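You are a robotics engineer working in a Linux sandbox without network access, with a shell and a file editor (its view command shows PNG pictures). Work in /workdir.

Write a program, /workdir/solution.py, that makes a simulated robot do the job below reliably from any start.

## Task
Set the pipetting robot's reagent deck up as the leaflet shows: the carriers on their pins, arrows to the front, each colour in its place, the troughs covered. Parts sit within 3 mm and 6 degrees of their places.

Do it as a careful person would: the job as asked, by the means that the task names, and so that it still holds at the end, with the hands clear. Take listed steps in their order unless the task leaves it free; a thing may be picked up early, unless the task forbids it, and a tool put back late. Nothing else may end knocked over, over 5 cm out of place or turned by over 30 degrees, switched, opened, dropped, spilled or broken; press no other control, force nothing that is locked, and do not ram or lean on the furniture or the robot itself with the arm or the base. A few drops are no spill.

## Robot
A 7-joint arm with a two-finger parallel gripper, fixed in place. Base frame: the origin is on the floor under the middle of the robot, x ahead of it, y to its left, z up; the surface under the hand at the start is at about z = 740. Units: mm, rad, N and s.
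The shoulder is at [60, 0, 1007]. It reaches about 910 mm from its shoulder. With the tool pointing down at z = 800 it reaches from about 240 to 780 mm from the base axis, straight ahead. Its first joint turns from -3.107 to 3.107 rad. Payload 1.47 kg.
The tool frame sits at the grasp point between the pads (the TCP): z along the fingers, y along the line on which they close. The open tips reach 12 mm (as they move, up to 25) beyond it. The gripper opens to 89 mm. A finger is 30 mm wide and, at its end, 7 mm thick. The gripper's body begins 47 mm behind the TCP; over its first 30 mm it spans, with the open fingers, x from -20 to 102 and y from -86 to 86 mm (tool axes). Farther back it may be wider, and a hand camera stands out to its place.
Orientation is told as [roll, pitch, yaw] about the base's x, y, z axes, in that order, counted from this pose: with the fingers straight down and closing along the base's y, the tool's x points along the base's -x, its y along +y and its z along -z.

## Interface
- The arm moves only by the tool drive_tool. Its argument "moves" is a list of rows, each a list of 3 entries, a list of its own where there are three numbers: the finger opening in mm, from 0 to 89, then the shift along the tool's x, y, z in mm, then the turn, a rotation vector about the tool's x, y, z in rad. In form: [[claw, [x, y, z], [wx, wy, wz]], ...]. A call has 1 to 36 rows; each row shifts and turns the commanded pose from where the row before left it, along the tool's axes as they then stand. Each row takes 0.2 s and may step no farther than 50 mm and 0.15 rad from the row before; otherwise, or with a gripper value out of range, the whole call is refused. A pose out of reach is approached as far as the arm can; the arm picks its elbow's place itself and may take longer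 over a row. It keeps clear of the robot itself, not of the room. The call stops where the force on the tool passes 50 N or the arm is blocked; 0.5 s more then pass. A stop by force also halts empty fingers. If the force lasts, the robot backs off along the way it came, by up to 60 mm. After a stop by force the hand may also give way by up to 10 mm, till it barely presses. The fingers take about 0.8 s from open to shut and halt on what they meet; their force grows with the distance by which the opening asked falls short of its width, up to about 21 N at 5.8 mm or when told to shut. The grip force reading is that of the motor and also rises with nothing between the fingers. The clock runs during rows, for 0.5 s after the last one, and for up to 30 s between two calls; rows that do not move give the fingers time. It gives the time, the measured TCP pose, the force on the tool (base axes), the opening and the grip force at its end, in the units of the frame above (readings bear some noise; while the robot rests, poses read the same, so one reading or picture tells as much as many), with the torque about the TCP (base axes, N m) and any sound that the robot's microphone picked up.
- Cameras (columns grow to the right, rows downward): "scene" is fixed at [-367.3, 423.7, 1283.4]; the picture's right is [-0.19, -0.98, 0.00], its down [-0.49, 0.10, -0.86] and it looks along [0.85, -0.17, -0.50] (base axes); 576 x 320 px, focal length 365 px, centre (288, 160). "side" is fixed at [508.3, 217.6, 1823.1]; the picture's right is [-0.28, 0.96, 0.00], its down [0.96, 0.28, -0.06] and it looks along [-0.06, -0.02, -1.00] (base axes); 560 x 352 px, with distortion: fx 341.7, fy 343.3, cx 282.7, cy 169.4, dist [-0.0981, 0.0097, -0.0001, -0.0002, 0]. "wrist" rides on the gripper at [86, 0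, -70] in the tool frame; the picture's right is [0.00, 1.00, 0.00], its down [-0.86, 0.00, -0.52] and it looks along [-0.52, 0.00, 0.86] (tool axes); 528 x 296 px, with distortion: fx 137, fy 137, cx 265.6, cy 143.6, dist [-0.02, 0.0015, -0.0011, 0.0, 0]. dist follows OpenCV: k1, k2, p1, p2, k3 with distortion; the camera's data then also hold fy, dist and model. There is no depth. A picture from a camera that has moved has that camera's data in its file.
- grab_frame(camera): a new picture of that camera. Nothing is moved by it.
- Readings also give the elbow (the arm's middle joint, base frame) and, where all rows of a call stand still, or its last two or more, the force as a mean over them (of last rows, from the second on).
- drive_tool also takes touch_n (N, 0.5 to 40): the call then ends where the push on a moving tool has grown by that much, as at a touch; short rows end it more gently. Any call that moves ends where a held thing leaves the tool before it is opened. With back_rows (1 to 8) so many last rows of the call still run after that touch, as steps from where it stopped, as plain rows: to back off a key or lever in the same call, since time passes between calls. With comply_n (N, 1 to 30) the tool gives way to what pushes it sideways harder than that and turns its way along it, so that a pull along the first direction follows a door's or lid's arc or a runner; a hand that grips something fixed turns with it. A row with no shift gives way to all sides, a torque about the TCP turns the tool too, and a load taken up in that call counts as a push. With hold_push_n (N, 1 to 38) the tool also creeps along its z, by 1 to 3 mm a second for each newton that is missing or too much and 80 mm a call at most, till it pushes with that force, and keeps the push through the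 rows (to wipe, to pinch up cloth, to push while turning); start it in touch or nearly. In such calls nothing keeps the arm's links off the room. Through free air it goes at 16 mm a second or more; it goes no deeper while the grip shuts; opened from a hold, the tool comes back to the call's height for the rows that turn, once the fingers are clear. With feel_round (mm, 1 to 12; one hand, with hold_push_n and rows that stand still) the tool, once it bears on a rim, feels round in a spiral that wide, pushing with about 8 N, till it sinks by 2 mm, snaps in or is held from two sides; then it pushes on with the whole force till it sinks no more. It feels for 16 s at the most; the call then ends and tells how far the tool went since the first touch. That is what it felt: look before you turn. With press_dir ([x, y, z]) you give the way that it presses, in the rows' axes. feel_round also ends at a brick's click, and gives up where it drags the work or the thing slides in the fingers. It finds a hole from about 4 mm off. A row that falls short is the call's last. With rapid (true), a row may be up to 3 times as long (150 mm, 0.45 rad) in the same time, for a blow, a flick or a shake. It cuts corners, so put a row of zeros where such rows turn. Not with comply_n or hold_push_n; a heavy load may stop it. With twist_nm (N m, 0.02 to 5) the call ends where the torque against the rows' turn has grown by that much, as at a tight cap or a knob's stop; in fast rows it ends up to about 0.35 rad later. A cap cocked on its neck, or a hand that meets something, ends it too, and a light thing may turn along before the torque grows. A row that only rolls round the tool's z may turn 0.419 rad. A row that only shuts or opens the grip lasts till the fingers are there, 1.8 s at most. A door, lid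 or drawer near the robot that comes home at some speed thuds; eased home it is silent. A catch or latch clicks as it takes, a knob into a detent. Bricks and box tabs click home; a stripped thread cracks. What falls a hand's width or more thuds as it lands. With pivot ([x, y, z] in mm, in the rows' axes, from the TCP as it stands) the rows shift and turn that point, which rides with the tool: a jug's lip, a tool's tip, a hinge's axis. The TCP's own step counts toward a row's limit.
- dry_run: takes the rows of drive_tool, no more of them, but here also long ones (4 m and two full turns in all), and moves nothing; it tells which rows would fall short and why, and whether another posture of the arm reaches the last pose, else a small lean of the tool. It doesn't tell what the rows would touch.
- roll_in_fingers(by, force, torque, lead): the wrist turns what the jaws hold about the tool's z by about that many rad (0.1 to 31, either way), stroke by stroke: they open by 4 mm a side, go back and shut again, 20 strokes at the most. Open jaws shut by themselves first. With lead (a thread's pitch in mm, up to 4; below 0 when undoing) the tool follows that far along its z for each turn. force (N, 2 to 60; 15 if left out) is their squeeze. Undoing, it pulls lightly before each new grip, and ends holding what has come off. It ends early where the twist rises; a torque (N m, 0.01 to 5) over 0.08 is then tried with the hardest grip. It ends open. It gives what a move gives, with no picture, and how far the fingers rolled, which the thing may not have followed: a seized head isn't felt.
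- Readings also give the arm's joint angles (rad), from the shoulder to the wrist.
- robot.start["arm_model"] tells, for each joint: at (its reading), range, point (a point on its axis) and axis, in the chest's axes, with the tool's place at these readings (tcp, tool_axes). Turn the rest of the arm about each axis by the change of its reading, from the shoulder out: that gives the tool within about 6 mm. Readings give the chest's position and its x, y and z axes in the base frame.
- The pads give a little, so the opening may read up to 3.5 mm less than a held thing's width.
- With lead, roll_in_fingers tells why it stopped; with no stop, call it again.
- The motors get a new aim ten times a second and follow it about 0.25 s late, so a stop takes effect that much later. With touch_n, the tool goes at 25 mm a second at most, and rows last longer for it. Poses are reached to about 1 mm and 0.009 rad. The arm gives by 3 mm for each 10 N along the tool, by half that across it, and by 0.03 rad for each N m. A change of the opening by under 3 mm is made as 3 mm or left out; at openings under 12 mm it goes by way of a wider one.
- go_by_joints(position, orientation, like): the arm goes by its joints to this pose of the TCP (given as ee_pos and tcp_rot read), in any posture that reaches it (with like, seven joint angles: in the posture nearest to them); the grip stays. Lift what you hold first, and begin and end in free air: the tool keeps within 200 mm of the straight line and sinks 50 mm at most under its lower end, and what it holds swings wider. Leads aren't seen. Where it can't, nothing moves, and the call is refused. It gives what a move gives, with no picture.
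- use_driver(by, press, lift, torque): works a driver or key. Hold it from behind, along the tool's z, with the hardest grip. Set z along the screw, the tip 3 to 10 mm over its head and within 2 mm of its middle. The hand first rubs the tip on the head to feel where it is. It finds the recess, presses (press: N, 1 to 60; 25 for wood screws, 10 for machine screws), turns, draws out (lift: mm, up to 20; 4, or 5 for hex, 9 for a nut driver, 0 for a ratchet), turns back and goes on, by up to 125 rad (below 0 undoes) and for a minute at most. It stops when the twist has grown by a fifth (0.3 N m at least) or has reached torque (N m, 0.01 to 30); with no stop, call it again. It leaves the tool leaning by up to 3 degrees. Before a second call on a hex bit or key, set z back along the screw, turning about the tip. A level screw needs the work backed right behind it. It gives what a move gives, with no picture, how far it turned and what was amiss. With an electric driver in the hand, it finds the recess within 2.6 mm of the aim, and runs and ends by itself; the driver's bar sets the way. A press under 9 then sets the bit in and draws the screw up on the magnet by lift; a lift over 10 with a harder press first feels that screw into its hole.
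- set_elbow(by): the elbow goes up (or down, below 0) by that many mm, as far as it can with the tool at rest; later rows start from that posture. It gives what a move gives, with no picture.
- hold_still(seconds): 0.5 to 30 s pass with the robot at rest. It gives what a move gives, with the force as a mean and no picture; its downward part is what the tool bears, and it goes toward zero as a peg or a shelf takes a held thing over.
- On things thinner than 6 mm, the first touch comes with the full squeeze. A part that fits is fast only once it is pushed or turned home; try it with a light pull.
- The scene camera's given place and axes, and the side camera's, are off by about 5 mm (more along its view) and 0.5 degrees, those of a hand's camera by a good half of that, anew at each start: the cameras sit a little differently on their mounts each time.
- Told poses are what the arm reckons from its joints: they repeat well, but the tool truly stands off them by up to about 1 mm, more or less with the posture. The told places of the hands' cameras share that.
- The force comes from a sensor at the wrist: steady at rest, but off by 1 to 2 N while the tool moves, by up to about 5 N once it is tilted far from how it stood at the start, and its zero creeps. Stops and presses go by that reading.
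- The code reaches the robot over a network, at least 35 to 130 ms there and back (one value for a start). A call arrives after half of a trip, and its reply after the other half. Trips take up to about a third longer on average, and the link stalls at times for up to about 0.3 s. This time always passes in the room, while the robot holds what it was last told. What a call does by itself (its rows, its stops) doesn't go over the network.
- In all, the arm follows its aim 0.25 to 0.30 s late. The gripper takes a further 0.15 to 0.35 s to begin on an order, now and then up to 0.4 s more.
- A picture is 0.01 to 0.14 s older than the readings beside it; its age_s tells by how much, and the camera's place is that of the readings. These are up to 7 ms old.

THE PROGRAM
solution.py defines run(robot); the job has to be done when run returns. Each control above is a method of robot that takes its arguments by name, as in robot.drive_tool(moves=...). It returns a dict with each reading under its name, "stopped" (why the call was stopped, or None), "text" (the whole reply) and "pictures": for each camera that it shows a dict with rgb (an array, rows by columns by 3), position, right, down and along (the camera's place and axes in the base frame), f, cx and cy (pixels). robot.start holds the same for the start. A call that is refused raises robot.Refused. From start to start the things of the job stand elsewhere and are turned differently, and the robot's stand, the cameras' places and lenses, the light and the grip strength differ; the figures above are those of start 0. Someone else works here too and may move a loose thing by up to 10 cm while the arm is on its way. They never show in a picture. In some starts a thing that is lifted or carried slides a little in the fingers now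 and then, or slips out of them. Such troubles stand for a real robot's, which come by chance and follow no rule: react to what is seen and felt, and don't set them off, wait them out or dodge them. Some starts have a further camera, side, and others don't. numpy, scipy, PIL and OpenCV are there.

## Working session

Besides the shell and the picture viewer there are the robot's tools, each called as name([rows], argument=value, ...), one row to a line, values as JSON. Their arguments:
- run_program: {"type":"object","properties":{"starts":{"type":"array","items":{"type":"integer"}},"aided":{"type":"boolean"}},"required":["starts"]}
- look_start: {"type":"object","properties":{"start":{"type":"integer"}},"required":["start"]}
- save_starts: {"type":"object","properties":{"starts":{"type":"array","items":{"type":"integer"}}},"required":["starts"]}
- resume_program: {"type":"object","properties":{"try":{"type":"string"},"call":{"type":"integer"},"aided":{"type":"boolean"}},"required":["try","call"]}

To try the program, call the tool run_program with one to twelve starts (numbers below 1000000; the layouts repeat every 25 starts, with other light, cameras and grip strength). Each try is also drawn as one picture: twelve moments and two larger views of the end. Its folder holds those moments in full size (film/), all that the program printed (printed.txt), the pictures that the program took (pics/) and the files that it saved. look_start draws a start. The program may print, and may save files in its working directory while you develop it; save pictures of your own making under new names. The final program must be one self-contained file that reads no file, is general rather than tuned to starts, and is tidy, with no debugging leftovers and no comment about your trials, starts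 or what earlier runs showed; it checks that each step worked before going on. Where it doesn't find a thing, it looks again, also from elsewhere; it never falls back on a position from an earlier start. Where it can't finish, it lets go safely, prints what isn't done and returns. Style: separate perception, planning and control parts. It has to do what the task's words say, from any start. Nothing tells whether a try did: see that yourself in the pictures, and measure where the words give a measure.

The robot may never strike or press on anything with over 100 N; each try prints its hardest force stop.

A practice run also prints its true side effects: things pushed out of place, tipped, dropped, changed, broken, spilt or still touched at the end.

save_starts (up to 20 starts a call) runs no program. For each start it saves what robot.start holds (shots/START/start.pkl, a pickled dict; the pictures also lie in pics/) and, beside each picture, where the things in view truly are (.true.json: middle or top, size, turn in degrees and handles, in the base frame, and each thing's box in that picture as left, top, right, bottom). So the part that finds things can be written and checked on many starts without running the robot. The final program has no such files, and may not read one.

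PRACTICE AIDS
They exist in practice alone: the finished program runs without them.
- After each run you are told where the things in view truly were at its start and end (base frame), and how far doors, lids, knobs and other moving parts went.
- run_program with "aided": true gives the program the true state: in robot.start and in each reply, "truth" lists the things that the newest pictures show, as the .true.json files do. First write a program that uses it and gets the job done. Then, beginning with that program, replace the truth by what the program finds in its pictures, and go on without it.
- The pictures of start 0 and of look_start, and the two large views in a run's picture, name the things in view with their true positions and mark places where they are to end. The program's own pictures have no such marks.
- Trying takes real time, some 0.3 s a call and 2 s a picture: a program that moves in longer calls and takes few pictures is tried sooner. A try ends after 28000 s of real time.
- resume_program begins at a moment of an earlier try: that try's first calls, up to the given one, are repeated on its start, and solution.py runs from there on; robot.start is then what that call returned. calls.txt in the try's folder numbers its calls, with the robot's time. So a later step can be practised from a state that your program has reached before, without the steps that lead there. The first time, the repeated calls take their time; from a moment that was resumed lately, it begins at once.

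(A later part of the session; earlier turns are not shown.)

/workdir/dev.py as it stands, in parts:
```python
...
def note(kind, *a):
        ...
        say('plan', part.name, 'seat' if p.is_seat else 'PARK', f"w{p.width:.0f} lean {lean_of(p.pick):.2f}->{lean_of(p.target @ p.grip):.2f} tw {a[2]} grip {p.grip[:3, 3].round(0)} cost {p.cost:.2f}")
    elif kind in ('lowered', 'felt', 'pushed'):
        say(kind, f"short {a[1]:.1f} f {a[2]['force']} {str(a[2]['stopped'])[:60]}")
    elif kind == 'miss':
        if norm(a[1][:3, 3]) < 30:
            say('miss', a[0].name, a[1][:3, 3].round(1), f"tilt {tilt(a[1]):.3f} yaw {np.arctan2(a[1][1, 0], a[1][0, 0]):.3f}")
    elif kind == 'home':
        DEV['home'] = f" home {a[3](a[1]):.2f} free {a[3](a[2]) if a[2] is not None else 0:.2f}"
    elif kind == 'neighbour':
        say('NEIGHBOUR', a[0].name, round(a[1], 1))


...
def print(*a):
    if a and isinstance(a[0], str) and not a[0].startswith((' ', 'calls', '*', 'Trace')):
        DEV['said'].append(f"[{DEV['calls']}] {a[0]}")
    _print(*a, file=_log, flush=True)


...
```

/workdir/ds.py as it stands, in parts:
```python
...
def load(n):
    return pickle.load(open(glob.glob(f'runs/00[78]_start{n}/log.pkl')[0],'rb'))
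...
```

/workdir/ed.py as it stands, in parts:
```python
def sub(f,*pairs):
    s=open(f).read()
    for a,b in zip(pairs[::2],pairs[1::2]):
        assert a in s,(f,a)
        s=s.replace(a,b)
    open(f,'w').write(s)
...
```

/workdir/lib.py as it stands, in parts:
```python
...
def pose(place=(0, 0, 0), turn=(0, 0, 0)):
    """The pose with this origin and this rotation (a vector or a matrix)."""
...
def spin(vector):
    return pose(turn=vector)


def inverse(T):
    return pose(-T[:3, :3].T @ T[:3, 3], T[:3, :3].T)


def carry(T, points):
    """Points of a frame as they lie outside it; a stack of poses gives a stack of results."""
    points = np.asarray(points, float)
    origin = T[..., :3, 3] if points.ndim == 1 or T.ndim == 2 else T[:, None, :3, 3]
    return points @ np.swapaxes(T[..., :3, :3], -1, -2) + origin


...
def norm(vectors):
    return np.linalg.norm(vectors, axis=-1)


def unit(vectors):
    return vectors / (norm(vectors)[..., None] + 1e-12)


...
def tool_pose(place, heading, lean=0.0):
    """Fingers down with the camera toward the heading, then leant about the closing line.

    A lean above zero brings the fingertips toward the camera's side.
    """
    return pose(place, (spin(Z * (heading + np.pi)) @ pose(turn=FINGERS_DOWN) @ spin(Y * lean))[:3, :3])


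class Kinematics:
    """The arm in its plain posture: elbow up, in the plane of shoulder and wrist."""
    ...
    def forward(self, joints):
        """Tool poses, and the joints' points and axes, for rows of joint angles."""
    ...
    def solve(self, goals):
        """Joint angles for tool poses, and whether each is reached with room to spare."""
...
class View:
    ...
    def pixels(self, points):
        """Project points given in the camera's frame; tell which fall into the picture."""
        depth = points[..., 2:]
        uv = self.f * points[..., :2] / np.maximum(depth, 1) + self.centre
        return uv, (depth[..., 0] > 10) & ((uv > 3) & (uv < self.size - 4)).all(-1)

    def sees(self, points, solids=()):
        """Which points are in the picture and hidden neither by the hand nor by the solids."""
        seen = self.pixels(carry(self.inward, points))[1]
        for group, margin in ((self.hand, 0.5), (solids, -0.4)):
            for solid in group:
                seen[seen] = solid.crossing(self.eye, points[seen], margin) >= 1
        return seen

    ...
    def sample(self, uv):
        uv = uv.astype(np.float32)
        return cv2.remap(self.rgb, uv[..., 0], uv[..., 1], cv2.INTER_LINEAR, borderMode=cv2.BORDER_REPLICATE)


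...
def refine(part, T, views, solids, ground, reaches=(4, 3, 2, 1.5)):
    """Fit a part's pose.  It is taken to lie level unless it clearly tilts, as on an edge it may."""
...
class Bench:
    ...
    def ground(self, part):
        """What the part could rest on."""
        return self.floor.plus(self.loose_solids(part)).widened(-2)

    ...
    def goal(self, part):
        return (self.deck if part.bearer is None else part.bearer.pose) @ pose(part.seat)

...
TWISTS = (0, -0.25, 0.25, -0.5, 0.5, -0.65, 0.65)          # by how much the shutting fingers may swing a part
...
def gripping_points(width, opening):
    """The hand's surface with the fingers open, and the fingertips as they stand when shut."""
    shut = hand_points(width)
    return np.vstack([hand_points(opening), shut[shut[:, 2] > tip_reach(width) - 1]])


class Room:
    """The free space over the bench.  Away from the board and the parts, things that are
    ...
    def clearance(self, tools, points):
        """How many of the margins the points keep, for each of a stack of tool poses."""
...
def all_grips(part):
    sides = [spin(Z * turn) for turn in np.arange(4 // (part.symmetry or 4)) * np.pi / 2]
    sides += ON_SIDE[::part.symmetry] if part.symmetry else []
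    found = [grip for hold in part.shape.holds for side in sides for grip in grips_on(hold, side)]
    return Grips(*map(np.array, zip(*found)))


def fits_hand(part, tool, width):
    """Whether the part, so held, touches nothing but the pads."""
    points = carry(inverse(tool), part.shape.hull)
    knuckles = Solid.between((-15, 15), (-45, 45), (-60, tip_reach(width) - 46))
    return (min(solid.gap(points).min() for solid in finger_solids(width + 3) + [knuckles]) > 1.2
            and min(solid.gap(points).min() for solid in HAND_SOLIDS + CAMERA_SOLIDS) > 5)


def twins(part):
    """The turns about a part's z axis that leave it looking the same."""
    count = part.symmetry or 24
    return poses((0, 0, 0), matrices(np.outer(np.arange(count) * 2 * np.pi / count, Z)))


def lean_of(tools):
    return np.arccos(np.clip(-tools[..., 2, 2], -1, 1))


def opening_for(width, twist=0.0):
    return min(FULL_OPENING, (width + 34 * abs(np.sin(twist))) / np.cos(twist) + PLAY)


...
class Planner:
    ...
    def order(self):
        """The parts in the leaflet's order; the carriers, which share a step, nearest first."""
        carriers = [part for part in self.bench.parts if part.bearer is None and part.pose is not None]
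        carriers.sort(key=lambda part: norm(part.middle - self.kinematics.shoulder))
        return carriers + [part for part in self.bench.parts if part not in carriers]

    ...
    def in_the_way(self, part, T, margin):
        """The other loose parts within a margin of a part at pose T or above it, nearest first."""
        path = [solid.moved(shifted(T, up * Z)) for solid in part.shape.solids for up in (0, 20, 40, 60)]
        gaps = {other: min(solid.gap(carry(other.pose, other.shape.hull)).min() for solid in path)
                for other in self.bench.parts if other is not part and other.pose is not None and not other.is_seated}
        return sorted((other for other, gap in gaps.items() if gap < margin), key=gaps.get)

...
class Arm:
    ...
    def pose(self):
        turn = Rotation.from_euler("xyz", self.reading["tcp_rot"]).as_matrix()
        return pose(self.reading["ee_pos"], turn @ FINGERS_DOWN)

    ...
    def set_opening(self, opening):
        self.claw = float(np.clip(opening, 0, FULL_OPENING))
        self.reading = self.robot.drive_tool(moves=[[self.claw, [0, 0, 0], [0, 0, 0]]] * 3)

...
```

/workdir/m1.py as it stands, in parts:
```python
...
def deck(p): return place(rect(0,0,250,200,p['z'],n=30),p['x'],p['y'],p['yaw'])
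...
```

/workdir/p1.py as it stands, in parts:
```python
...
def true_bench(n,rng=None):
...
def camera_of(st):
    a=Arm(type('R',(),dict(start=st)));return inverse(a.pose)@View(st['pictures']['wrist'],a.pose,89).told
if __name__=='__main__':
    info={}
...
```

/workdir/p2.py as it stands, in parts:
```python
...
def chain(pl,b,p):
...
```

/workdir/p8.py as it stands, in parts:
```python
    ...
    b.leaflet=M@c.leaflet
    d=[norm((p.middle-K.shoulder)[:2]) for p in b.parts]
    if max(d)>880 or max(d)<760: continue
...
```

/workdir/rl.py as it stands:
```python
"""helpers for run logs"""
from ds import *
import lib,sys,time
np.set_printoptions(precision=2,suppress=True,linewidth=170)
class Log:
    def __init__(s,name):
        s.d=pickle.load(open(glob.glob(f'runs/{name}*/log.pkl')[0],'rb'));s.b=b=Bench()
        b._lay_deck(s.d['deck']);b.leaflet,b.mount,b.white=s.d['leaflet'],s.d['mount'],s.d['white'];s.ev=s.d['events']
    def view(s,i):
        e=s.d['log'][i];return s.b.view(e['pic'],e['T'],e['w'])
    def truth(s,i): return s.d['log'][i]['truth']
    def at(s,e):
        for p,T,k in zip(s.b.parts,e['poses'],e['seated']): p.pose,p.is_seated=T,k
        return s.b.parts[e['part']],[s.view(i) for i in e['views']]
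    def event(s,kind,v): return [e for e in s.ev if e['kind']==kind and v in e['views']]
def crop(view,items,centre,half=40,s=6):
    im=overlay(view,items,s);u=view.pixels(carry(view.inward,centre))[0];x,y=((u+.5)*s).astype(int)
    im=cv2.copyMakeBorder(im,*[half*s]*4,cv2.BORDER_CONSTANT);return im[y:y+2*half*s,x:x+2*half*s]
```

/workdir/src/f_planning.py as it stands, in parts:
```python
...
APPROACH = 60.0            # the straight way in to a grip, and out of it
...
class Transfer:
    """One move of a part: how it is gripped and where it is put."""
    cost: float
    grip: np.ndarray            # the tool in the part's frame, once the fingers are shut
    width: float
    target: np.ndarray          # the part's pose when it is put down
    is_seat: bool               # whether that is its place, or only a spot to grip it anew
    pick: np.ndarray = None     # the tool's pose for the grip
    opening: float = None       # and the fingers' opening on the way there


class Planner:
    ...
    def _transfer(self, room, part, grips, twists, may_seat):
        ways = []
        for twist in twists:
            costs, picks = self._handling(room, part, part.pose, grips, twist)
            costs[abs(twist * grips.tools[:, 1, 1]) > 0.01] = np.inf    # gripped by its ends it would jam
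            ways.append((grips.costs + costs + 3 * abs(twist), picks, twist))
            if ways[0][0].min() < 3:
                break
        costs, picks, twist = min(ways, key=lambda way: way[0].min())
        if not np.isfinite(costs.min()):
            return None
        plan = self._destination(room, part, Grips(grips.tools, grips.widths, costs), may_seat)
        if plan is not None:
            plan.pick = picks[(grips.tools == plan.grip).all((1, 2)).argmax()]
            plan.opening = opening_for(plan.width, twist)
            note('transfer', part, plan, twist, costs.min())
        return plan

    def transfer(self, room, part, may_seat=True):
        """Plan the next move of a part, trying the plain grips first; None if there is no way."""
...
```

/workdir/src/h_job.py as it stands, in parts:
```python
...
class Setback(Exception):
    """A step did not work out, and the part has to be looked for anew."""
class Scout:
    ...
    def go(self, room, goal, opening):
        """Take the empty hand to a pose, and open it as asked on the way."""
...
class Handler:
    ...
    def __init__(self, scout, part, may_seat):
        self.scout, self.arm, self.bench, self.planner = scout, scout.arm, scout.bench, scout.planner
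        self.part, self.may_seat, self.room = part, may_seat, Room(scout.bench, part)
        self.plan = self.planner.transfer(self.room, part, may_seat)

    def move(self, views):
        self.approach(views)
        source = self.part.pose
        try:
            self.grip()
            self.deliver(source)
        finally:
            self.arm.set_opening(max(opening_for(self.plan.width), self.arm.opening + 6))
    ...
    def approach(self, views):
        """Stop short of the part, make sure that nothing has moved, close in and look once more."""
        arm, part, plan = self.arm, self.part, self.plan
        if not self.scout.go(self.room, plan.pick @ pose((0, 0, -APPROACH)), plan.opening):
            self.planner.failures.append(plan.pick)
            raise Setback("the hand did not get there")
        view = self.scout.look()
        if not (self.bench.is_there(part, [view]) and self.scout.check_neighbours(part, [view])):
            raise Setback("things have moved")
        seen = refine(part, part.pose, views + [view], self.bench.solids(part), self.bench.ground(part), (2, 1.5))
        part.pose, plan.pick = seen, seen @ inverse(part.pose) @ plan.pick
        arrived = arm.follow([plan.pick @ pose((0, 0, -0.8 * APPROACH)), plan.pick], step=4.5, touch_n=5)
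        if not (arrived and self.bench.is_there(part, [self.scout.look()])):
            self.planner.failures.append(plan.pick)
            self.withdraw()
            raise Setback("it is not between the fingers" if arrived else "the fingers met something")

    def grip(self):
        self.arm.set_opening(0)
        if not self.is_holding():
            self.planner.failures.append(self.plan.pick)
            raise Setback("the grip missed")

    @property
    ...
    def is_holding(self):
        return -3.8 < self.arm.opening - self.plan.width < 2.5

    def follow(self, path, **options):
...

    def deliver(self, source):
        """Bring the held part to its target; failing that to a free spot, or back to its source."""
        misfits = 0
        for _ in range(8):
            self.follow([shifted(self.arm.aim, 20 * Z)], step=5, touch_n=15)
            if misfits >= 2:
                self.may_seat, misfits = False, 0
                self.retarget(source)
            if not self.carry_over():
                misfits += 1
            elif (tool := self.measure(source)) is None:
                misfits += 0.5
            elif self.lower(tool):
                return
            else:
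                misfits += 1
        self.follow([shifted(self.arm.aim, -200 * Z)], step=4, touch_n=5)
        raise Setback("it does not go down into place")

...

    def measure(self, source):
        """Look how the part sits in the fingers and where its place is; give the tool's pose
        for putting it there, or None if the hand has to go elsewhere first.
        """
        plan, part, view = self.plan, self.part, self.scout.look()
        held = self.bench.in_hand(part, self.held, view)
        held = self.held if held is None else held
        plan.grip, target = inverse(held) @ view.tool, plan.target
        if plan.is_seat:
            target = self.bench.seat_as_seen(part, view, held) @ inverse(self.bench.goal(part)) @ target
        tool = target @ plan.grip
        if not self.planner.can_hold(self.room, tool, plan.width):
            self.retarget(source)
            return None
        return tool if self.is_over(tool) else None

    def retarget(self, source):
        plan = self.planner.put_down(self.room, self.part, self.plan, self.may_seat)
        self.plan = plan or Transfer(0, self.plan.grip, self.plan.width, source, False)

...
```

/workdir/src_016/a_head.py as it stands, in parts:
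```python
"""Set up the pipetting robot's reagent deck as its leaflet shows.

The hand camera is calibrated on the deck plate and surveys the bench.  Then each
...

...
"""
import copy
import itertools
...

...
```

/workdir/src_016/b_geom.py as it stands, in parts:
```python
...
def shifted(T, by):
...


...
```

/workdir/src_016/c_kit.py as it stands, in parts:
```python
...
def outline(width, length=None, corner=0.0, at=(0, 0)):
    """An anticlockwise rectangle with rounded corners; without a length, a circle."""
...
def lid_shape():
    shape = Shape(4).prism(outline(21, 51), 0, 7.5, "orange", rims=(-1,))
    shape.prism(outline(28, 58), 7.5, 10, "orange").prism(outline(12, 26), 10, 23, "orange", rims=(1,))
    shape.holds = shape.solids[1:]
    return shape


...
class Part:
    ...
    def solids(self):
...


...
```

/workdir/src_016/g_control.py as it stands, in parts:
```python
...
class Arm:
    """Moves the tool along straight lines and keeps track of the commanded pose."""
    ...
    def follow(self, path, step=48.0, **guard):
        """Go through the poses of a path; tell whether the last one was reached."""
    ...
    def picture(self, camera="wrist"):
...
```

```bash
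cd /workdir && export OMP_NUM_THREADS=1 OPENBLAS_NUM_THREADS=1 && cat > p9.py <<'E'
"""why no plan"""
from p1 import *
info={}
lib.note=lambda k,*a: info.__setitem__(k,a)
def cross(i,j):
    st,b=true_bench(i);_,c=true_bench(j);M=b.deck@inverse(c.deck)
    for p,q in zip(b.parts,c.parts): p.pose=M@q.pose
    b.leaflet=M@c.leaflet
    return st,b
CASES=[(12,7,(300,234)),(9,7,(300,234)),(3,7,(300,234)),(19,7,(300,234)),(13,7,(300,234)),(16,23,(286,261)),(15,23,(286,261)),(1,4,(-381,4)),(16,21,(300,138))]
def case(i,j,at):
    st,b=cross(i,j);pl=Planner(Kinematics(st),b,camera_of(st))
    p=min(b.parts,key=lambda p:norm(carry(inverse(b.deck),p.middle)[:2]-at))
    if p.name=='lid of the brown trough': q=b.parts[5];q.pose,p.pose=p.pose,q.pose;p=q
    for q in pl.order():
        if q is p: break
        q.pose=b.goal(q);q.is_seated=True
    return pl,b,p
if __name__=='__main__':
  for i,j,at in CASES:
    pl,b,p=case(i,j,at);room=Room(b,p);g=all_grips(p);K=pl.kinematics
    print('==',i,j,p.name,'shoulder',carry(inverse(b.deck),K.shoulder)[:2].round(0),'leaflet',(inverse(b.deck)@b.leaflet)[:2,3].round(0),'near',[q.name for q in pl.in_the_way(p,p.pose,70)])
    for tw in TWISTS:
        tools=(p.pose@twins(p)@g.tools[:,None]);tools[...,:3,:3]=spin(Z*tw)[:3,:3]@tools[...,:3,:3]
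        fam=np.repeat(np.arange(len(g.tools)),tools.shape[1]);tools=tools.reshape(-1,4,4)
        k=lean_of(tools)<1.4;fam,tools=fam[k],tools[k]
        k=np.array([fits_hand(p,g.tools[f],g.widths[f]) for f in fam]);fam,tools=fam[k],tools[k]
        free=np.array([room.clearance(t[None],gripping_points(g.widths[f],opening_for(g.widths[f],tw)))[0] for f,t in zip(fam,tools)])>0
        free2=np.array([min(room.clearance(t[None]@pose((0,0,-k)),gripping_points(g.widths[f],opening_for(g.widths[f],tw)))[0] for k in (30,60)) for f,t in zip(fam,tools)])>0
        r=K.solve(tools)[1];r2=K.solve(tools@pose((0,0,-60)))[1];r3=K.solve(pose(60*Z)@tools@pose((0,0,-60)))[1]
        print('  tw',tw,'n',len(tools),'free',free.sum(),'reach',r.sum(),'both',(free&r).sum(),'+hover',(free&r&free2&r2).sum(),'+up',(free&r&free2&r2&r3).sum(),'leans',np.unique(lean_of(tools[free&r]).round(2)),'w',np.unique(g.widths[fam[free&r]]))
E
python3 p9.py
```

```text
== 12 7 lid of the white trough shoulder [ -77. -533.] leaflet [ 29. 149.] near []
  tw 0 n 638 free 22 reach 66 both 0 +hover 0 +up 0 leans [] w []
  tw -0.25 n 638 free 19 reach 54 both 0 +hover 0 +up 0 leans [] w []
  tw 0.25 n 638 free 21 reach 39 both 0 +hover 0 +up 0 leans [] w []
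  tw -0.5 n 638 free 15 reach 12 both 0 +hover 0 +up 0 leans [] w []
  tw 0.5 n 638 free 34 reach 65 both 0 +hover 0 +up 0 leans [] w []
  tw -0.65 n 638 free 16 reach 0 both 0 +hover 0 +up 0 leans [] w []
  tw 0.65 n 638 free 20 reach 56 both 0 +hover 0 +up 0 leans [] w []
== 9 7 lid of the white trough shoulder [-128. -482.] leaflet [ 29. 149.] near []
  tw 0 n 638 free 22 reach 83 both 0 +hover 0 +up 0 leans [] w []
  tw -0.25 n 638 free 19 reach 90 both 0 +hover 0 +up 0 leans [] w []
  tw 0.25 n 638 free 21 reach 79 both 0 +hover 0 +up 0 leans [] w []
  tw -0.5 n 638 free 15 reach 64 both 0 +hover 0 +up 0 leans [] w []
  tw 0.5 n 638 free 34 reach 90 both 0 +hover 0 +up 0 leans [] w []
  tw -0.65 n 638 free 16 reach 38 both 0 +hover 0 +up 0 leans [] w []
  tw 0.65 n 638 free 20 reach 82 both 0 +hover 0 +up 0 leans [] w []
== 3 7 lid of the white trough shoulder [  34. -518.] leaflet [ 29. 148.] near []
  tw 0 n 638 free 22 reach 126 both 0 +hover 0 +up 0 leans [] w []
  tw -0.25 n 638 free 19 reach 126 both 0 +hover 0 +up 0 leans [] w []
  tw 0.25 n 638 free 21 reach 78 both 0 +hover 0 +up 0 leans [] w []
  tw -0.5 n 638 free 15 reach 150 both 2 +hover 2 +up 2 leans [0.52] w [26.]
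  tw 0.5 n 638 free 34 reach 114 both 0 +hover 0 +up 0 leans [] w []
  tw -0.65 n 638 free 16 reach 104 both 0 +hover 0 +up 0 leans [] w []
  tw 0.65 n 638 free 20 reach 126 both 0 +hover 0 +up 0 leans [] w []
== 19 7 lid of the white trough shoulder [ -28. -483.] leaflet [ 29. 149.] near []
  tw 0 n 638 free 22 reach 144 both 0 +hover 0 +up 0 leans [] w []
  tw -0.25 n 638 free 19 reach 134 both 0 +hover 0 +up 0 leans [] w []
  tw 0.25 n 638 free 21 reach 74 both 0 +hover 0 +up 0 leans [] w []
  tw -0.5 n 638 free 15 reach 176 both 2 +hover 2 +up 2 leans [0.52] w [26.]
  tw 0.5 n 638 free 34 reach 143 both 0 +hover 0 +up 0 leans [] w []
  tw -0.65 n 638 free 16 reach 156 both 0 +hover 0 +up 0 leans [] w []
  tw 0.65 n 638 free 20 reach 138 both 0 +hover 0 +up 0 leans [] w []
== 13 7 lid of the white trough shoulder [-170. -365.] leaflet [ 29. 148.] near []
  tw 0 n 638 free 22 reach 97 both 0 +hover 0 +up 0 leans [] w []
  tw -0.25 n 638 free 19 reach 188 both 0 +hover 0 +up 0 leans [] w []
  tw 0.25 n 638 free 21 reach 188 both 0 +hover 0 +up 0 leans [] w []
  tw -0.5 n 638 free 15 reach 244 both 2 +hover 2 +up 2 leans [0.52] w [26.]
  tw 0.5 n 638 free 34 reach 246 both 0 +hover 0 +up 0 leans [] w []
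  tw -0.65 n 638 free 16 reach 232 both 0 +hover 0 +up 0 leans [] w []
  tw 0.65 n 638 free 20 reach 234 both 0 +hover 0 +up 0 leans [] w []
== 16 23 tip rack shoulder [-127. -482.] leaflet [ 27. 171.] near []
  tw 0 n 1756 free 389 reach 230 both 0 +hover 0 +up 0 leans [] w []
  tw -0.25 n 1756 free 376 reach 198 both 0 +hover 0 +up 0 leans [] w []
  tw 0.25 n 1756 free 358 reach 255 both 0 +hover 0 +up 0 leans [] w []
  tw -0.5 n 1756 free 305 reach 76 both 15 +hover 15 +up 15 leans [1.05] w [58.]
  tw 0.5 n 1756 free 313 reach 173 both 0 +hover 0 +up 0 leans [] w []
  tw -0.65 n 1756 free 252 reach 185 both 39 +hover 39 +up 39 leans [0.79 1.05] w [58.]
  tw 0.65 n 1756 free 265 reach 250 both 0 +hover 0 +up 0 leans [] w []
== 15 23 tip rack shoulder [-127. -433.] leaflet [ 27. 171.] near []
  tw 0 n 1756 free 389 reach 320 both 0 +hover 0 +up 0 leans [] w []
  tw -0.25 n 1756 free 376 reach 369 both 23 +hover 23 +up 23 leans [1.05] w [58.]
  tw 0.25 n 1756 free 358 reach 265 both 0 +hover 0 +up 0 leans [] w []
  tw -0.5 n 1756 free 305 reach 502 both 85 +hover 85 +up 85 leans [0.52 0.79 1.05] w [58.]
  tw 0.5 n 1756 free 313 reach 196 both 0 +hover 0 +up 0 leans [] w []
  tw -0.65 n 1756 free 252 reach 430 both 57 +hover 57 +up 57 leans [0.52 0.79 1.05] w [58.]
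  tw 0.65 n 1756 free 265 reach 325 both 0 +hover 0 +up 0 leans [] w []
== 1 4 trough carrier shoulder [ 380. -415.] leaflet [ -2. 161.] near []
  tw 0 n 1292 free 632 reach 0 both 0 +hover 0 +up 0 leans [] w []
  tw -0.25 n 1292 free 608 reach 0 both 0 +hover 0 +up 0 leans [] w []
  tw 0.25 n 1292 free 632 reach 0 both 0 +hover 0 +up 0 leans [] w []
  tw -0.5 n 1292 free 605 reach 0 both 0 +hover 0 +up 0 leans [] w []
  tw 0.5 n 1292 free 632 reach 0 both 0 +hover 0 +up 0 leans [] w []
  tw -0.65 n 1292 free 611 reach 0 both 0 +hover 0 +up 0 leans [] w []
  tw 0.65 n 1292 free 632 reach 0 both 0 +hover 0 +up 0 leans [] w []
== 16 21 lid of the white trough shoulder [-127. -482.] leaflet [  4. 176.] near ['tip rack']
  tw 0 n 616 free 75 reach 25 both 0 +hover 0 +up 0 leans [] w []
  tw -0.25 n 616 free 77 reach 31 both 0 +hover 0 +up 0 leans [] w []
  tw 0.25 n 616 free 40 reach 50 both 0 +hover 0 +up 0 leans [] w []
  tw -0.5 n 616 free 88 reach 48 both 0 +hover 0 +up 0 leans [] w []
  tw 0.5 n 616 free 38 reach 74 both 0 +hover 0 +up 0 leans [] w []
  tw -0.65 n 616 free 98 reach 36 both 0 +hover 0 +up 0 leans [] w []
  tw 0.65 n 616 free 26 reach 114 both 0 +hover 0 +up 0 leans [] w []
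```

```bash
cd /workdir && export OMP_NUM_THREADS=1 OPENBLAS_NUM_THREADS=1 && cat > p10.py <<'E'
from p1 import *
st,b=true_bench(1);K=Kinematics(st);print(K.limits,K.points,K.axes)
for e in (0.9,0.65,0.5,0.35,0.2,0.1,0):
    T,P,A=K.forward(np.array([[0,1.2,0,e,0,1,0]]));print(e,norm(P[0,5]-K.shoulder),norm(P[0,5]-T[0,:3,3]))
ds=np.arange(650,960,5)
for lean in (0,.26,.52,.79,1.05,1.3):
    row=[]
    for off in (0,.25,.5,.75,1,1.25):
        tools=np.array([tool_pose((60+d,0,752),off,lean)@pose((0,0,-23)) for d in ds]);j,ok=K.solve(tools)
        T=K.forward(j)[0];hit=norm((T-tools)[:,:3,3])<1.5
        row.append((int(ds[ok].max(initial=0)),int(ds[hit].max(initial=0))))
    print(lean,row)
for n in range(25):
    st,b=true_bench(n);K=Kinematics(st);print(n,[round(norm((p.middle-K.shoulder)[:2])) for p in b.parts[:1]],sorted([round(norm((p.middle-K.shoulder)[:2])) for p in b.parts[1:]])[-3:],end='; ')
E
python3 p10.py
```

```text
[[-3.05  3.05]
 [-2.02  2.06]
 [-3.05  3.05]
 [-0.05  3.16]
 [-3.05  3.05]
 [-1.66  3.11]
 [-3.05  3.05]] [[  60.2    -0.08 1007.  ]
 [  60.2    -0.08 1007.  ]
 [  45.15 -136.58 1265.8 ]
 [  87.14 -109.77 1282.4 ]
 [ 362.06  107.44 1306.  ]
 [ 362.06  107.44 1306.  ]
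 [ 417.94  159.07 1209.1 ]] [[ 0.    0.    1.  ]
 [-0.99  0.11  0.  ]
 [-0.05 -0.47  0.88]
 [-0.6   0.72  0.35]
 [ 0.73  0.67 -0.14]
 [-0.68  0.73 -0.  ]
 [ 0.    0.   -1.  ]]
0.9 628.7830300044251 258.1976442927575
0.65 643.7929187140975 258.1976442927572
0.5 648.0193684187363 258.1976442927574
0.35 648.6273440980907 258.1976442927572
0.2 645.6133572033908 258.19764429275745
0.1 641.5995191121192 258.19764429275745
0 635.993425320395 258.19764429275756
0 [(715, 725), (715, 725), (715, 725), (715, 725), (715, 725), (715, 725)]
0.26 [(785, 790), (780, 790), (775, 785), (765, 775), (750, 760), (735, 745)]
0.52 [(840, 845), (835, 840), (825, 830), (805, 810), (775, 785), (745, 755)]
0.79 [(875, 880), (870, 880), (855, 865), (830, 840), (795, 800), (750, 760)]
1.05 [(885, 890), (875, 890), (865, 880), (840, 850), (795, 805), (740, 750)]
1.3 [(870, 875), (880, 890), (870, 880), (840, 850), (790, 800), (725, 735)]
0 [519] [714, 732, 744]; 1 [859] [644, 711, 786]; 2 [642] [646, 646, 722]; 3 [654] [657, 713, 749]; 4 [573] [683, 717, 800]; 5 [809] [511, 658, 738]; 6 [785] [645, 673, 717]; 7 [469] [613, 662, 704]; 8 [619] [689, 726, 772]; 9 [564] [706, 733, 757]; 10 [571] [574, 658, 710]; 11 [561] [635, 700, 832]; 12 [636] [737, 792, 793]; 13 [414] [632, 724, 764]; 14 [471] [650, 738, 764]; 15 [550] [725, 740, 750]; 16 [537] [706, 795, 833]; 17 [712] [658, 693, 835]; 18 [414] [674, 726, 771]; 19 [589] [650, 694, 753]; 20 [471] [683, 687, 757]; 21 [486] [655, 657, 679]; 22 [469] [609, 665, 687]; 23 [757] [562, 629, 633]; 24 [491] [669, 742, 745]; 
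```

```bash
cd /workdir && cat src/a_head.py src/b_geom.py src/c_kit.py src/d_body.py src/g_control.py > solution.py && cat >> solution.py <<'E'

def run(robot):
    np.set_printoptions(precision=2, suppress=True)
    r = robot.drive_tool(moves=[[0, [0, 0, 0], [0, 0, 0]]] * 3)
    print(r['text'][:330])
    arm = Arm(type('R', (), dict(start=r))); arm.robot = robot; arm.claw = 0
    arm.picture()
    for i in range(3):
        ok = arm.follow([shifted(arm.aim, (-30, 0, 30))], step=15)
        print(ok, arm.opening, arm.reading['force'], str(arm.reading['stopped'])[:200])
    arm.picture()
E
```

```text
(no output)
```

resume_program(try="016_start219", call=176)

```text
start 219: the program ran to its end; ended at 421 s after 6 calls; force stops 0; side effects: deck lid1 is still touched; picture: runs/020_start219/film.png
truly, at the start (base frame, mm): deck plate middle [421.0, 322.0, 761.0], turned -45.0 degrees; trough carrier middle [163.0, 580.0, 758.0], turned -45.0 degrees; vial carrier middle [218.0, 525.0, 758.0], turned -45.0 degrees; tip carrier middle [281.0, 462.0, 758.0], turned -45.0 degrees; reagent trough middle [602.0, 256.0, 768.0], turned -150.0 degrees; trough lid middle [520.0, 142.0, 759.0], turned -16.0 degrees; reagent trough middle [636.0, 205.0, 768.0], turned -45.0 degrees; trough lid middle [782.0, 214.0, 751.0], turned -177.0 degrees; dye vial middle [687.0, 171.0, 777.0], turned -171.0 degrees; dye vial middle [612.0, 157.0, 777.0], turned -43.0 degrees; dye vial middle [632.0, 127.0, 777.0], turned -109.0 degrees; dye vial middle [648.0, -25.0, 777.0], turned -124.0 degrees; pipette tip rack middle [746.0, 104.0, 771.0], turned 178.0 degrees; used tip cup middle [520.0, -22.0, 770.0], turned 170.0 degrees; deck kit board middle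 [410.0, 311.0, 752.0], turned -45.0 degrees
truly, at the end (base frame, mm): deck plate middle [421.0, 322.0, 761.0], turned -45.0 degrees; trough carrier middle [363.0, 380.0, 773.0], turned -45.0 degrees; vial carrier middle [421.0, 322.0, 773.0], turned -45.0 degrees; tip carrier middle [479.0, 264.0, 773.0], turned -45.0 degrees; reagent trough middle [338.0, 355.0, 788.0], turned -45.0 degrees; trough lid middle [520.0, 142.0, 759.0], turned -16.0 degrees; reagent trough middle [388.0, 405.0, 788.0], turned -45.0 degrees; trough lid middle [770.0, 197.0, 842.0], turned -175.0 degrees; dye vial middle [687.0, 171.0, 777.0], turned -171.0 degrees; dye vial middle [612.0, 157.0, 777.0], turned -43.0 degrees; dye vial middle [632.0, 127.0, 777.0], turned -109.0 degrees; dye vial middle [648.0, -25.0, 777.0], turned -124.0 degrees; pipette tip rack middle [746.0, 104.0, 771.0], turned 178.0 degrees; used tip cup middle [520.0, -22.0, 770.0], turned 170.0 degrees; draining stand middle [884.0, -50.0, 754.0], turned -45.0 degrees; draining peg middle [756.0, -107.0, 793.0], turned -45.0 degrees
time_s: 417.1
ee_pos: [854.0, 194.8, 780.1]
tcp_rot: [0.0, 0.525, -2.829]
force: [-0.9, 0.1, 0.6]
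mean force: [-0.89, 0.07, 0.55]
wrist_torque: [-0.02, -0.09, -0.03]
gripper_width: 30.0
finger_force: 28.2
joint angles: [0.25, 1.216, -0.03, 0.876, 0.122, 0.529, -0.155]
elbow: [344.1, 70.9, 1059.0]
joints allow a turn about the to
True 30.0 [-0.8, 0.0, 0.5] None
True 30.0 [-0.7, 0.1, 0.1] None
True 30.0 [-0.6, 0.3, 0.3] None
```

```bash
cd /workdir && export OMP_NUM_THREADS=1 OPENBLAS_NUM_THREADS=1 && cat > q21.py <<'E'
import pickle,glob,collections,numpy as np
W=collections.defaultdict(list)
for f in sorted(glob.glob('runs/01[3-6]*/log.pkl')):
    d=pickle.load(open(f,'rb'))
    for e in d['events']:
        if e['kind']=='in hand':
            w=d['log'][e['views'][0]]['w'];W[e['part'],round(w/2)*2].append(w)
for k in sorted(W): print(k,len(W[k]),min(W[k]),np.median(W[k]),max(W[k]))
E
python3 q21.py
```

```text
(0, 40) 24 39.9 40.0 40.1
(1, 34) 66 33.8 34.0 34.1
(2, 56) 44 55.4 55.6 56.1
(3, 28) 16 27.9 28.0 28.1
(3, 58) 4 58.0 58.0 58.1
(4, 28) 20 27.9 28.0 28.1
(5, 12) 17 11.9 12.0 12.2
(5, 28) 4 27.9 28.0 28.0
(6, 12) 19 11.9 12.0 12.2
(6, 28) 1 28.0 28.0 28.0
(7, 18) 20 17.2 17.6 17.7
(8, 18) 20 17.2 17.6 17.9
(9, 16) 1 15.7 15.7 15.7
(9, 18) 19 17.1 17.6 17.7
(10, 18) 22 17.2 17.6 17.7
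(11, 38) 20 37.1 37.650000000000006 38.2
(12, 44) 16 43.9 44.0 44.1
(12, 58) 4 58.0 58.0 58.4
```

```bash
cd /workdir && export OMP_NUM_THREADS=1 OPENBLAS_NUM_THREADS=1 && cat r3.sh && python3 - <<'E'
from ed import *
sub('src/c_kit.py','outline(12, 26)','outline(12, 28)')
sub('src/f_planning.py',
'''            costs[abs(twist * grips.tools[:, 1, 1]) > 0.01] = np.inf    # gripped by its ends it would jam
''','',
'''    opening: float = None       # and the fingers' opening on the way there
''','''    twist: float = 0.0          # by how much that is turned from the line of the part
''',
'''            plan.pick = picks[(grips.tools == plan.grip).all((1, 2)).argmax()]
            plan.opening = opening_for(plan.width, twist)
''','''            plan.pick, plan.twist = picks[(grips.tools == plan.grip).all((1, 2)).argmax()], twist
''')
sub('src/h_job.py',
'''        self.plan = self.planner.transfer(self.room, part, may_seat)

    def move(self, views):
        self.approach(views)
        source = self.part.pose
        try:
            self.grip()
            self.deliver(source)
''','''        self.plan = self.planner.transfer(self.room, part, may_seat)
        self.source, self.is_askew = part.pose, False

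    def move(self, views):
        self.approach(views)
        try:
            self.grip()
            self.deliver()
''',
'''        if not self.scout.go(self.room, plan.pick @ pose((0, 0, -APPROACH)), plan.opening):''',
'''        if not self.scout.go(self.room, plan.pick @ pose((0, 0, -APPROACH)), opening_for(plan.width, plan.twist)):''',
'''        seen = refine(part, part.pose, views + [view], self.bench.solids(part), self.bench.ground(part), (2, 1.5))
        part.pose, plan.pick = seen, seen @ inverse(part.pose) @ plan.pick
''','''        self.source = refine(part, part.pose, views + [view], self.bench.solids(part), self.bench.ground(part), (2, 1.5))
        part.pose, plan.pick = self.source, self.source @ inverse(part.pose) @ plan.pick
''',
'''        self.arm.set_opening(0)
        if not self.is_holding():
            self.planner.failures.append(self.plan.pick)
            raise Setback("the grip missed")
''','''        """Shut the fingers.  A part that they fail to swing in line is held askew, and is only parked."""
        arm, plan = self.arm, self.plan
        arm.set_opening(0)
        if plan.twist and plan.width + 1 < arm.opening < opening_for(plan.width, plan.twist) - 5:
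            plan.grip, plan.width = inverse(self.source) @ arm.pose, arm.opening + 3
            self.is_askew, self.may_seat = True, False
            self.retarget()
            note('askew', self.part, arm.opening, self.plan)
        if not self.is_holding():
            self.planner.failures.append(plan.pick)
            raise Setback("the grip missed")
''',
'''        return -3.8 < self.arm.opening - self.plan.width < 2.5
''','''        narrowest = 6 if self.is_askew else self.plan.width - 3.8
        return narrowest < self.arm.opening < self.plan.width + 2.5
''',
'def deliver(self, source):','def deliver(self):',
'self.retarget(source)','self.retarget()',
'self.measure(source)','self.measure()',
'def measure(self, source):','def measure(self):',
'def retarget(self, source):','def retarget(self):',
'self.plan.width, source, False)','self.plan.width, self.source, False)')
sub('dev.py',"    elif kind == 'neighbour':","    elif kind == 'askew':\n        say('ASKEW', a[0].name, a[1], a[2].cost, a[2].target[:3, 3])\n    elif kind == 'neighbour':")
E
./build.sh lib; cat >> p9.py <<'E'
E
cat > p11.py <<'E'
from p9 import *
from p2 import chain
import p2
lib.note=lambda k,*a: p2.info.__setitem__(k,a)
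for c in CASES:
    pl,b,p=case(*c);print(c);chain(pl,b,p)
E
python3 p11.py
```

```text
python q3.py 011_start203 011_start205 011_start221 012_start200 012_start206 012_start217 013_start202 > /tmp/a.txt &
python q3.py 013_start209 013_start223 013_start226 014_start251 014_start204 014_start207 014_start211 012_start201 > /tmp/b.txt; wait
cat /tmp/a.txt /tmp/b.txt > o3_after.txt; python c3.py
(12, 7, (300, 234))
  NO PLAN lid of the white trough
(9, 7, (300, 234))
  NO PLAN lid of the white trough
(3, 7, (300, 234))
  lid of the white trough seat w28 lean 0.52->0.52 z [-0.19  0.46] take 6.17 g 7.63 to [-82. -35.  60.] tilt 0.00 route 25 t 3.3 0.4
(19, 7, (300, 234))
  lid of the white trough seat w28 lean 0.52->0.52 z [-0.19  0.46] take 6.15 g 7.63 to [-82. -35.  60.] tilt 0.00 route 24 t 3.3 0.4
(13, 7, (300, 234))
  lid of the white trough seat w28 lean 0.52->0.52 z [-0.19  0.46] take 6.13 g 7.64 to [-82. -35.  60.] tilt 0.00 route 22 t 3.3 0.4
(16, 23, (286, 261))
  tip rack       seat w58 lean 0.79->0.79 z [0.   0.71] take 11.70 g 12.92 to [ 82. -34.  28.] tilt 0.00 route 15 t 13.0 0.1
(15, 23, (286, 261))
  tip rack       seat w58 lean 0.52->0.52 z [-0.07  0.49] take 4.94 g 5.64 to [ 82. -34.  28.] tilt 0.00 route 20 t 12.9 0.4
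(1, 4, (-381, 4))
  NO PLAN trough carrier
(16, 21, (300, 138))
  NO PLAN lid of the white trough
```

```bash
cd /workdir && export OMP_NUM_THREADS=1 OPENBLAS_NUM_THREADS=1 && cat > q22.py <<'E'
from rl import *
seen={}
for f in sorted(glob.glob('runs/01[1-6]_*/log.pkl')): seen[int(f.split('start')[1].split('/')[0])%25]=f.split('/')[1]
tiles=[]
for n in sorted(seen):
    L=Log(seen[n]);b=L.b
    if b.leaflet is None: continue
    S=b.leaflet@pose((0,0,2),X*np.radians(62))
    gx,gy=np.meshgrid(np.linspace(-210,210,300),np.linspace(297,0,212));P=carry(S,np.stack([gx,gy,0*gx],-1).reshape(-1,3))
    best=None
    for i in range(len(L.d['log'])):
        v=L.view(i);q=P[::97]
        s=(v.sees(q)*np.clip(unit(v.eye-q)@S[:3,2],0,1)/norm(v.eye-q)**2*(1+2*(gx.ravel()[::97]>0)*(gy.ravel()[::97]<150))).sum()*v.sees(q).mean()**3
        if best is None or s>best[0]: best=(s,v)
    v=best[1];uv=v.pixels(carry(v.inward,P))[0].reshape(212,300,2);im=v.sample(uv);im=np.clip(im/np.percentile(im,90,axis=(0,1))*235,0,255).astype(np.uint8)[...,::-1].copy()
    cv2.putText(im,str(n),(265,20),0,.7,(0,0,255),2);tiles.append(im)
tiles+=[0*tiles[0]]*(-len(tiles)%5)
cv2.imwrite('v/a.png',np.vstack([np.hstack(tiles[i:i+5]) for i in range(0,len(tiles),5)]))
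E
python3 q22.py
```

```text
(no output)
```

View /workdir/v/a.png

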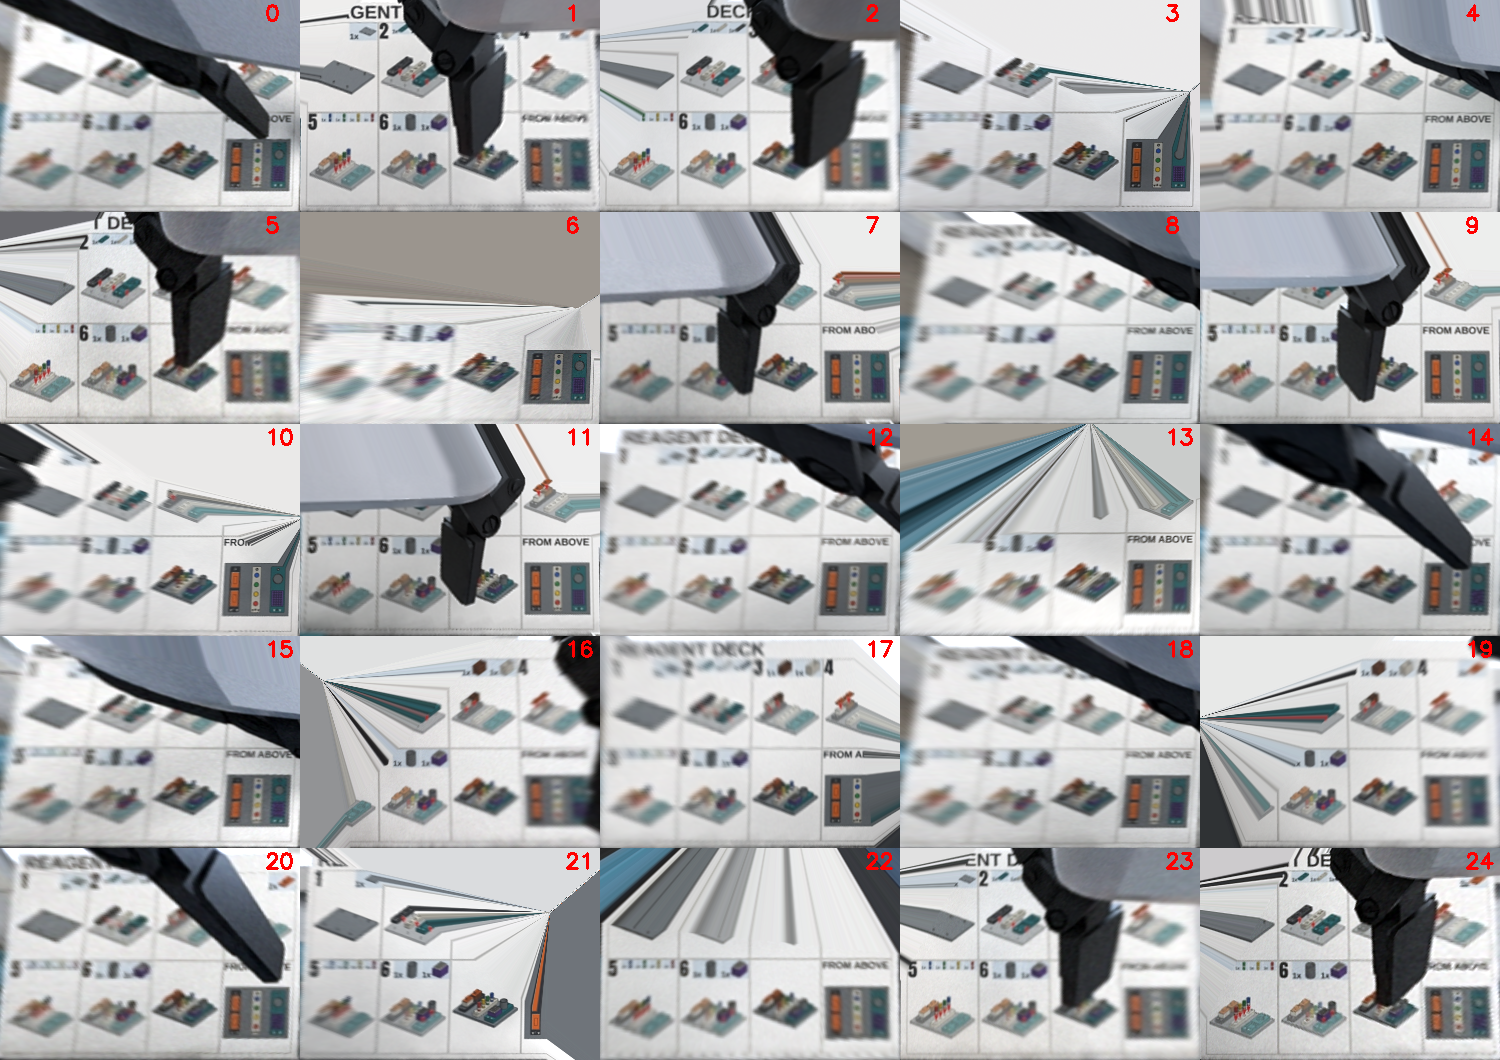

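```bash
cd /workdir && awk 'length>120{print FILENAME": "FNR": "length": "$0}' src/*.py; grep -n "note(" src/*.py | cut -c1-150; python3 -m pyflakes --version; python3 -m pylint --version | head -1; python3 --version
```

```text
src/c_kit.py: 258: 121:     lids = [Part(f"lid of the {trough.name}", lid_shape(), "orange", (0, 0, 32.5), trough, 2, 7.5) for trough in troughs]
src/e_perception.py: 415: 124:         return norm(off[:2, 3]) < 4 and abs(off[2, 3]) < 2.3 and max(tilt(off), turn) < min(0.09, 5 / part.shape.size.max())
src/e_perception.py: 447: 121:         samples = [view.sample(view.pixels(carry(view.inward, points))[0][None])[0, view.sees(points)] for view in views]
src/e_perception.py: 466: 141:             return worth(T) * closeness(part.shape, T, views, solids) * (1.4 if is_as_before and abs(T[2, 1]) > 0.9 and part.symmetry else 1)
src/e_perception.py: 497: 122:         seen = fit(part.shape, part.pose, views, [4, 4, 0.5, 0.01, 0.01, 0.03 * bool(part.symmetry)], solids, (3, 2, 1.5))
src/e_perception.py: 527: 127:         fitted = [fit(shape, T, [view], slack, pads, (2.5, 1.5, 1.5), tool[:3, :3]) for T, slack in zip(guesses[best], slacks)]
src/e_perception.py: 528: 122:         fitted.append(fit(shape, expected, [view], [0.7, 0.3, 0.7, 0.002, 0.003, 0.002], pads, (5, 3, 1.5), tool[:3, :3]))
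src/e_perception.py: 538: 122:         return fit(shape, T, [view], [0.6, 0.6, 0, 0, 0, 0.5 / shape.size.max()], solids, (2, 1.5, 1.5)) @ pose(part.seat)
src/f_planning.py: 241: 123:                 cost = np.max([room.risk(chosen @ pose((0, 0, -back)), points) for back in (0, APPROACH / 2, APPROACH)], 0)
src/f_planning.py: 250: 125:                     cost[free] += np.max([self.strain(way) for way in (chosen[free], hover, shifted(hover, 60 * Z))], axis=0)
src/h_job.py: 9: 124: CALIBRATION = [(0, 0, 160, 0, 0), (0, -10, 110, 0, 0.3), (0, 0, 120, -1.5, 0), (0, 0, 120, 1.5, 0), (0, 0, 140, 2.5, -0.25)]
src/h_job.py: 171: 121:         self.source = refine(part, part.pose, views + [view], self.bench.solids(part), self.bench.ground(part), (2, 1.5))
src/e_perception.py:353:    note('shows', evidence)
src/e_perception.py:414:        note('miss', part, off)
src/e_perception.py:426:        note('standing', colour, edge, shown)
src/e_perception.py:476:            note('home', part, home, best, worth)
src/e_perception.py:478:        note('find', part, best, views)
src/e_perception.py:498:        note('confirm', part, seen, views)
src/e_perception.py:531:        note('in hand', part, T, [view], expected, 10 * scores)
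src/f_planning.py:303:        note('destination', part, [round(float(plan.cost), 2) for plan in plans])
src/f_planning.py:319:            note('transfer', part, plan, twist, costs.min())
src/h_job.py:136:                note('neighbour', other, norm(other.middle - before))
src/h_job.py:187:            note('askew', self.part, arm.opening, self.plan)
src/h_job.py:269:        note('lowered', self.part, height(), self.arm.reading)
src/h_job.py:275:                note('pushed', self.part, height(), self.arm.reading)
src/h_job.py:278:            note('felt', self.part, height(), self.arm.reading)
src/h_job.py:336:    note('begin', scout)
Python 3.13.15
python3.13: No module named pyflakes
python3.13: No module named pylint
```

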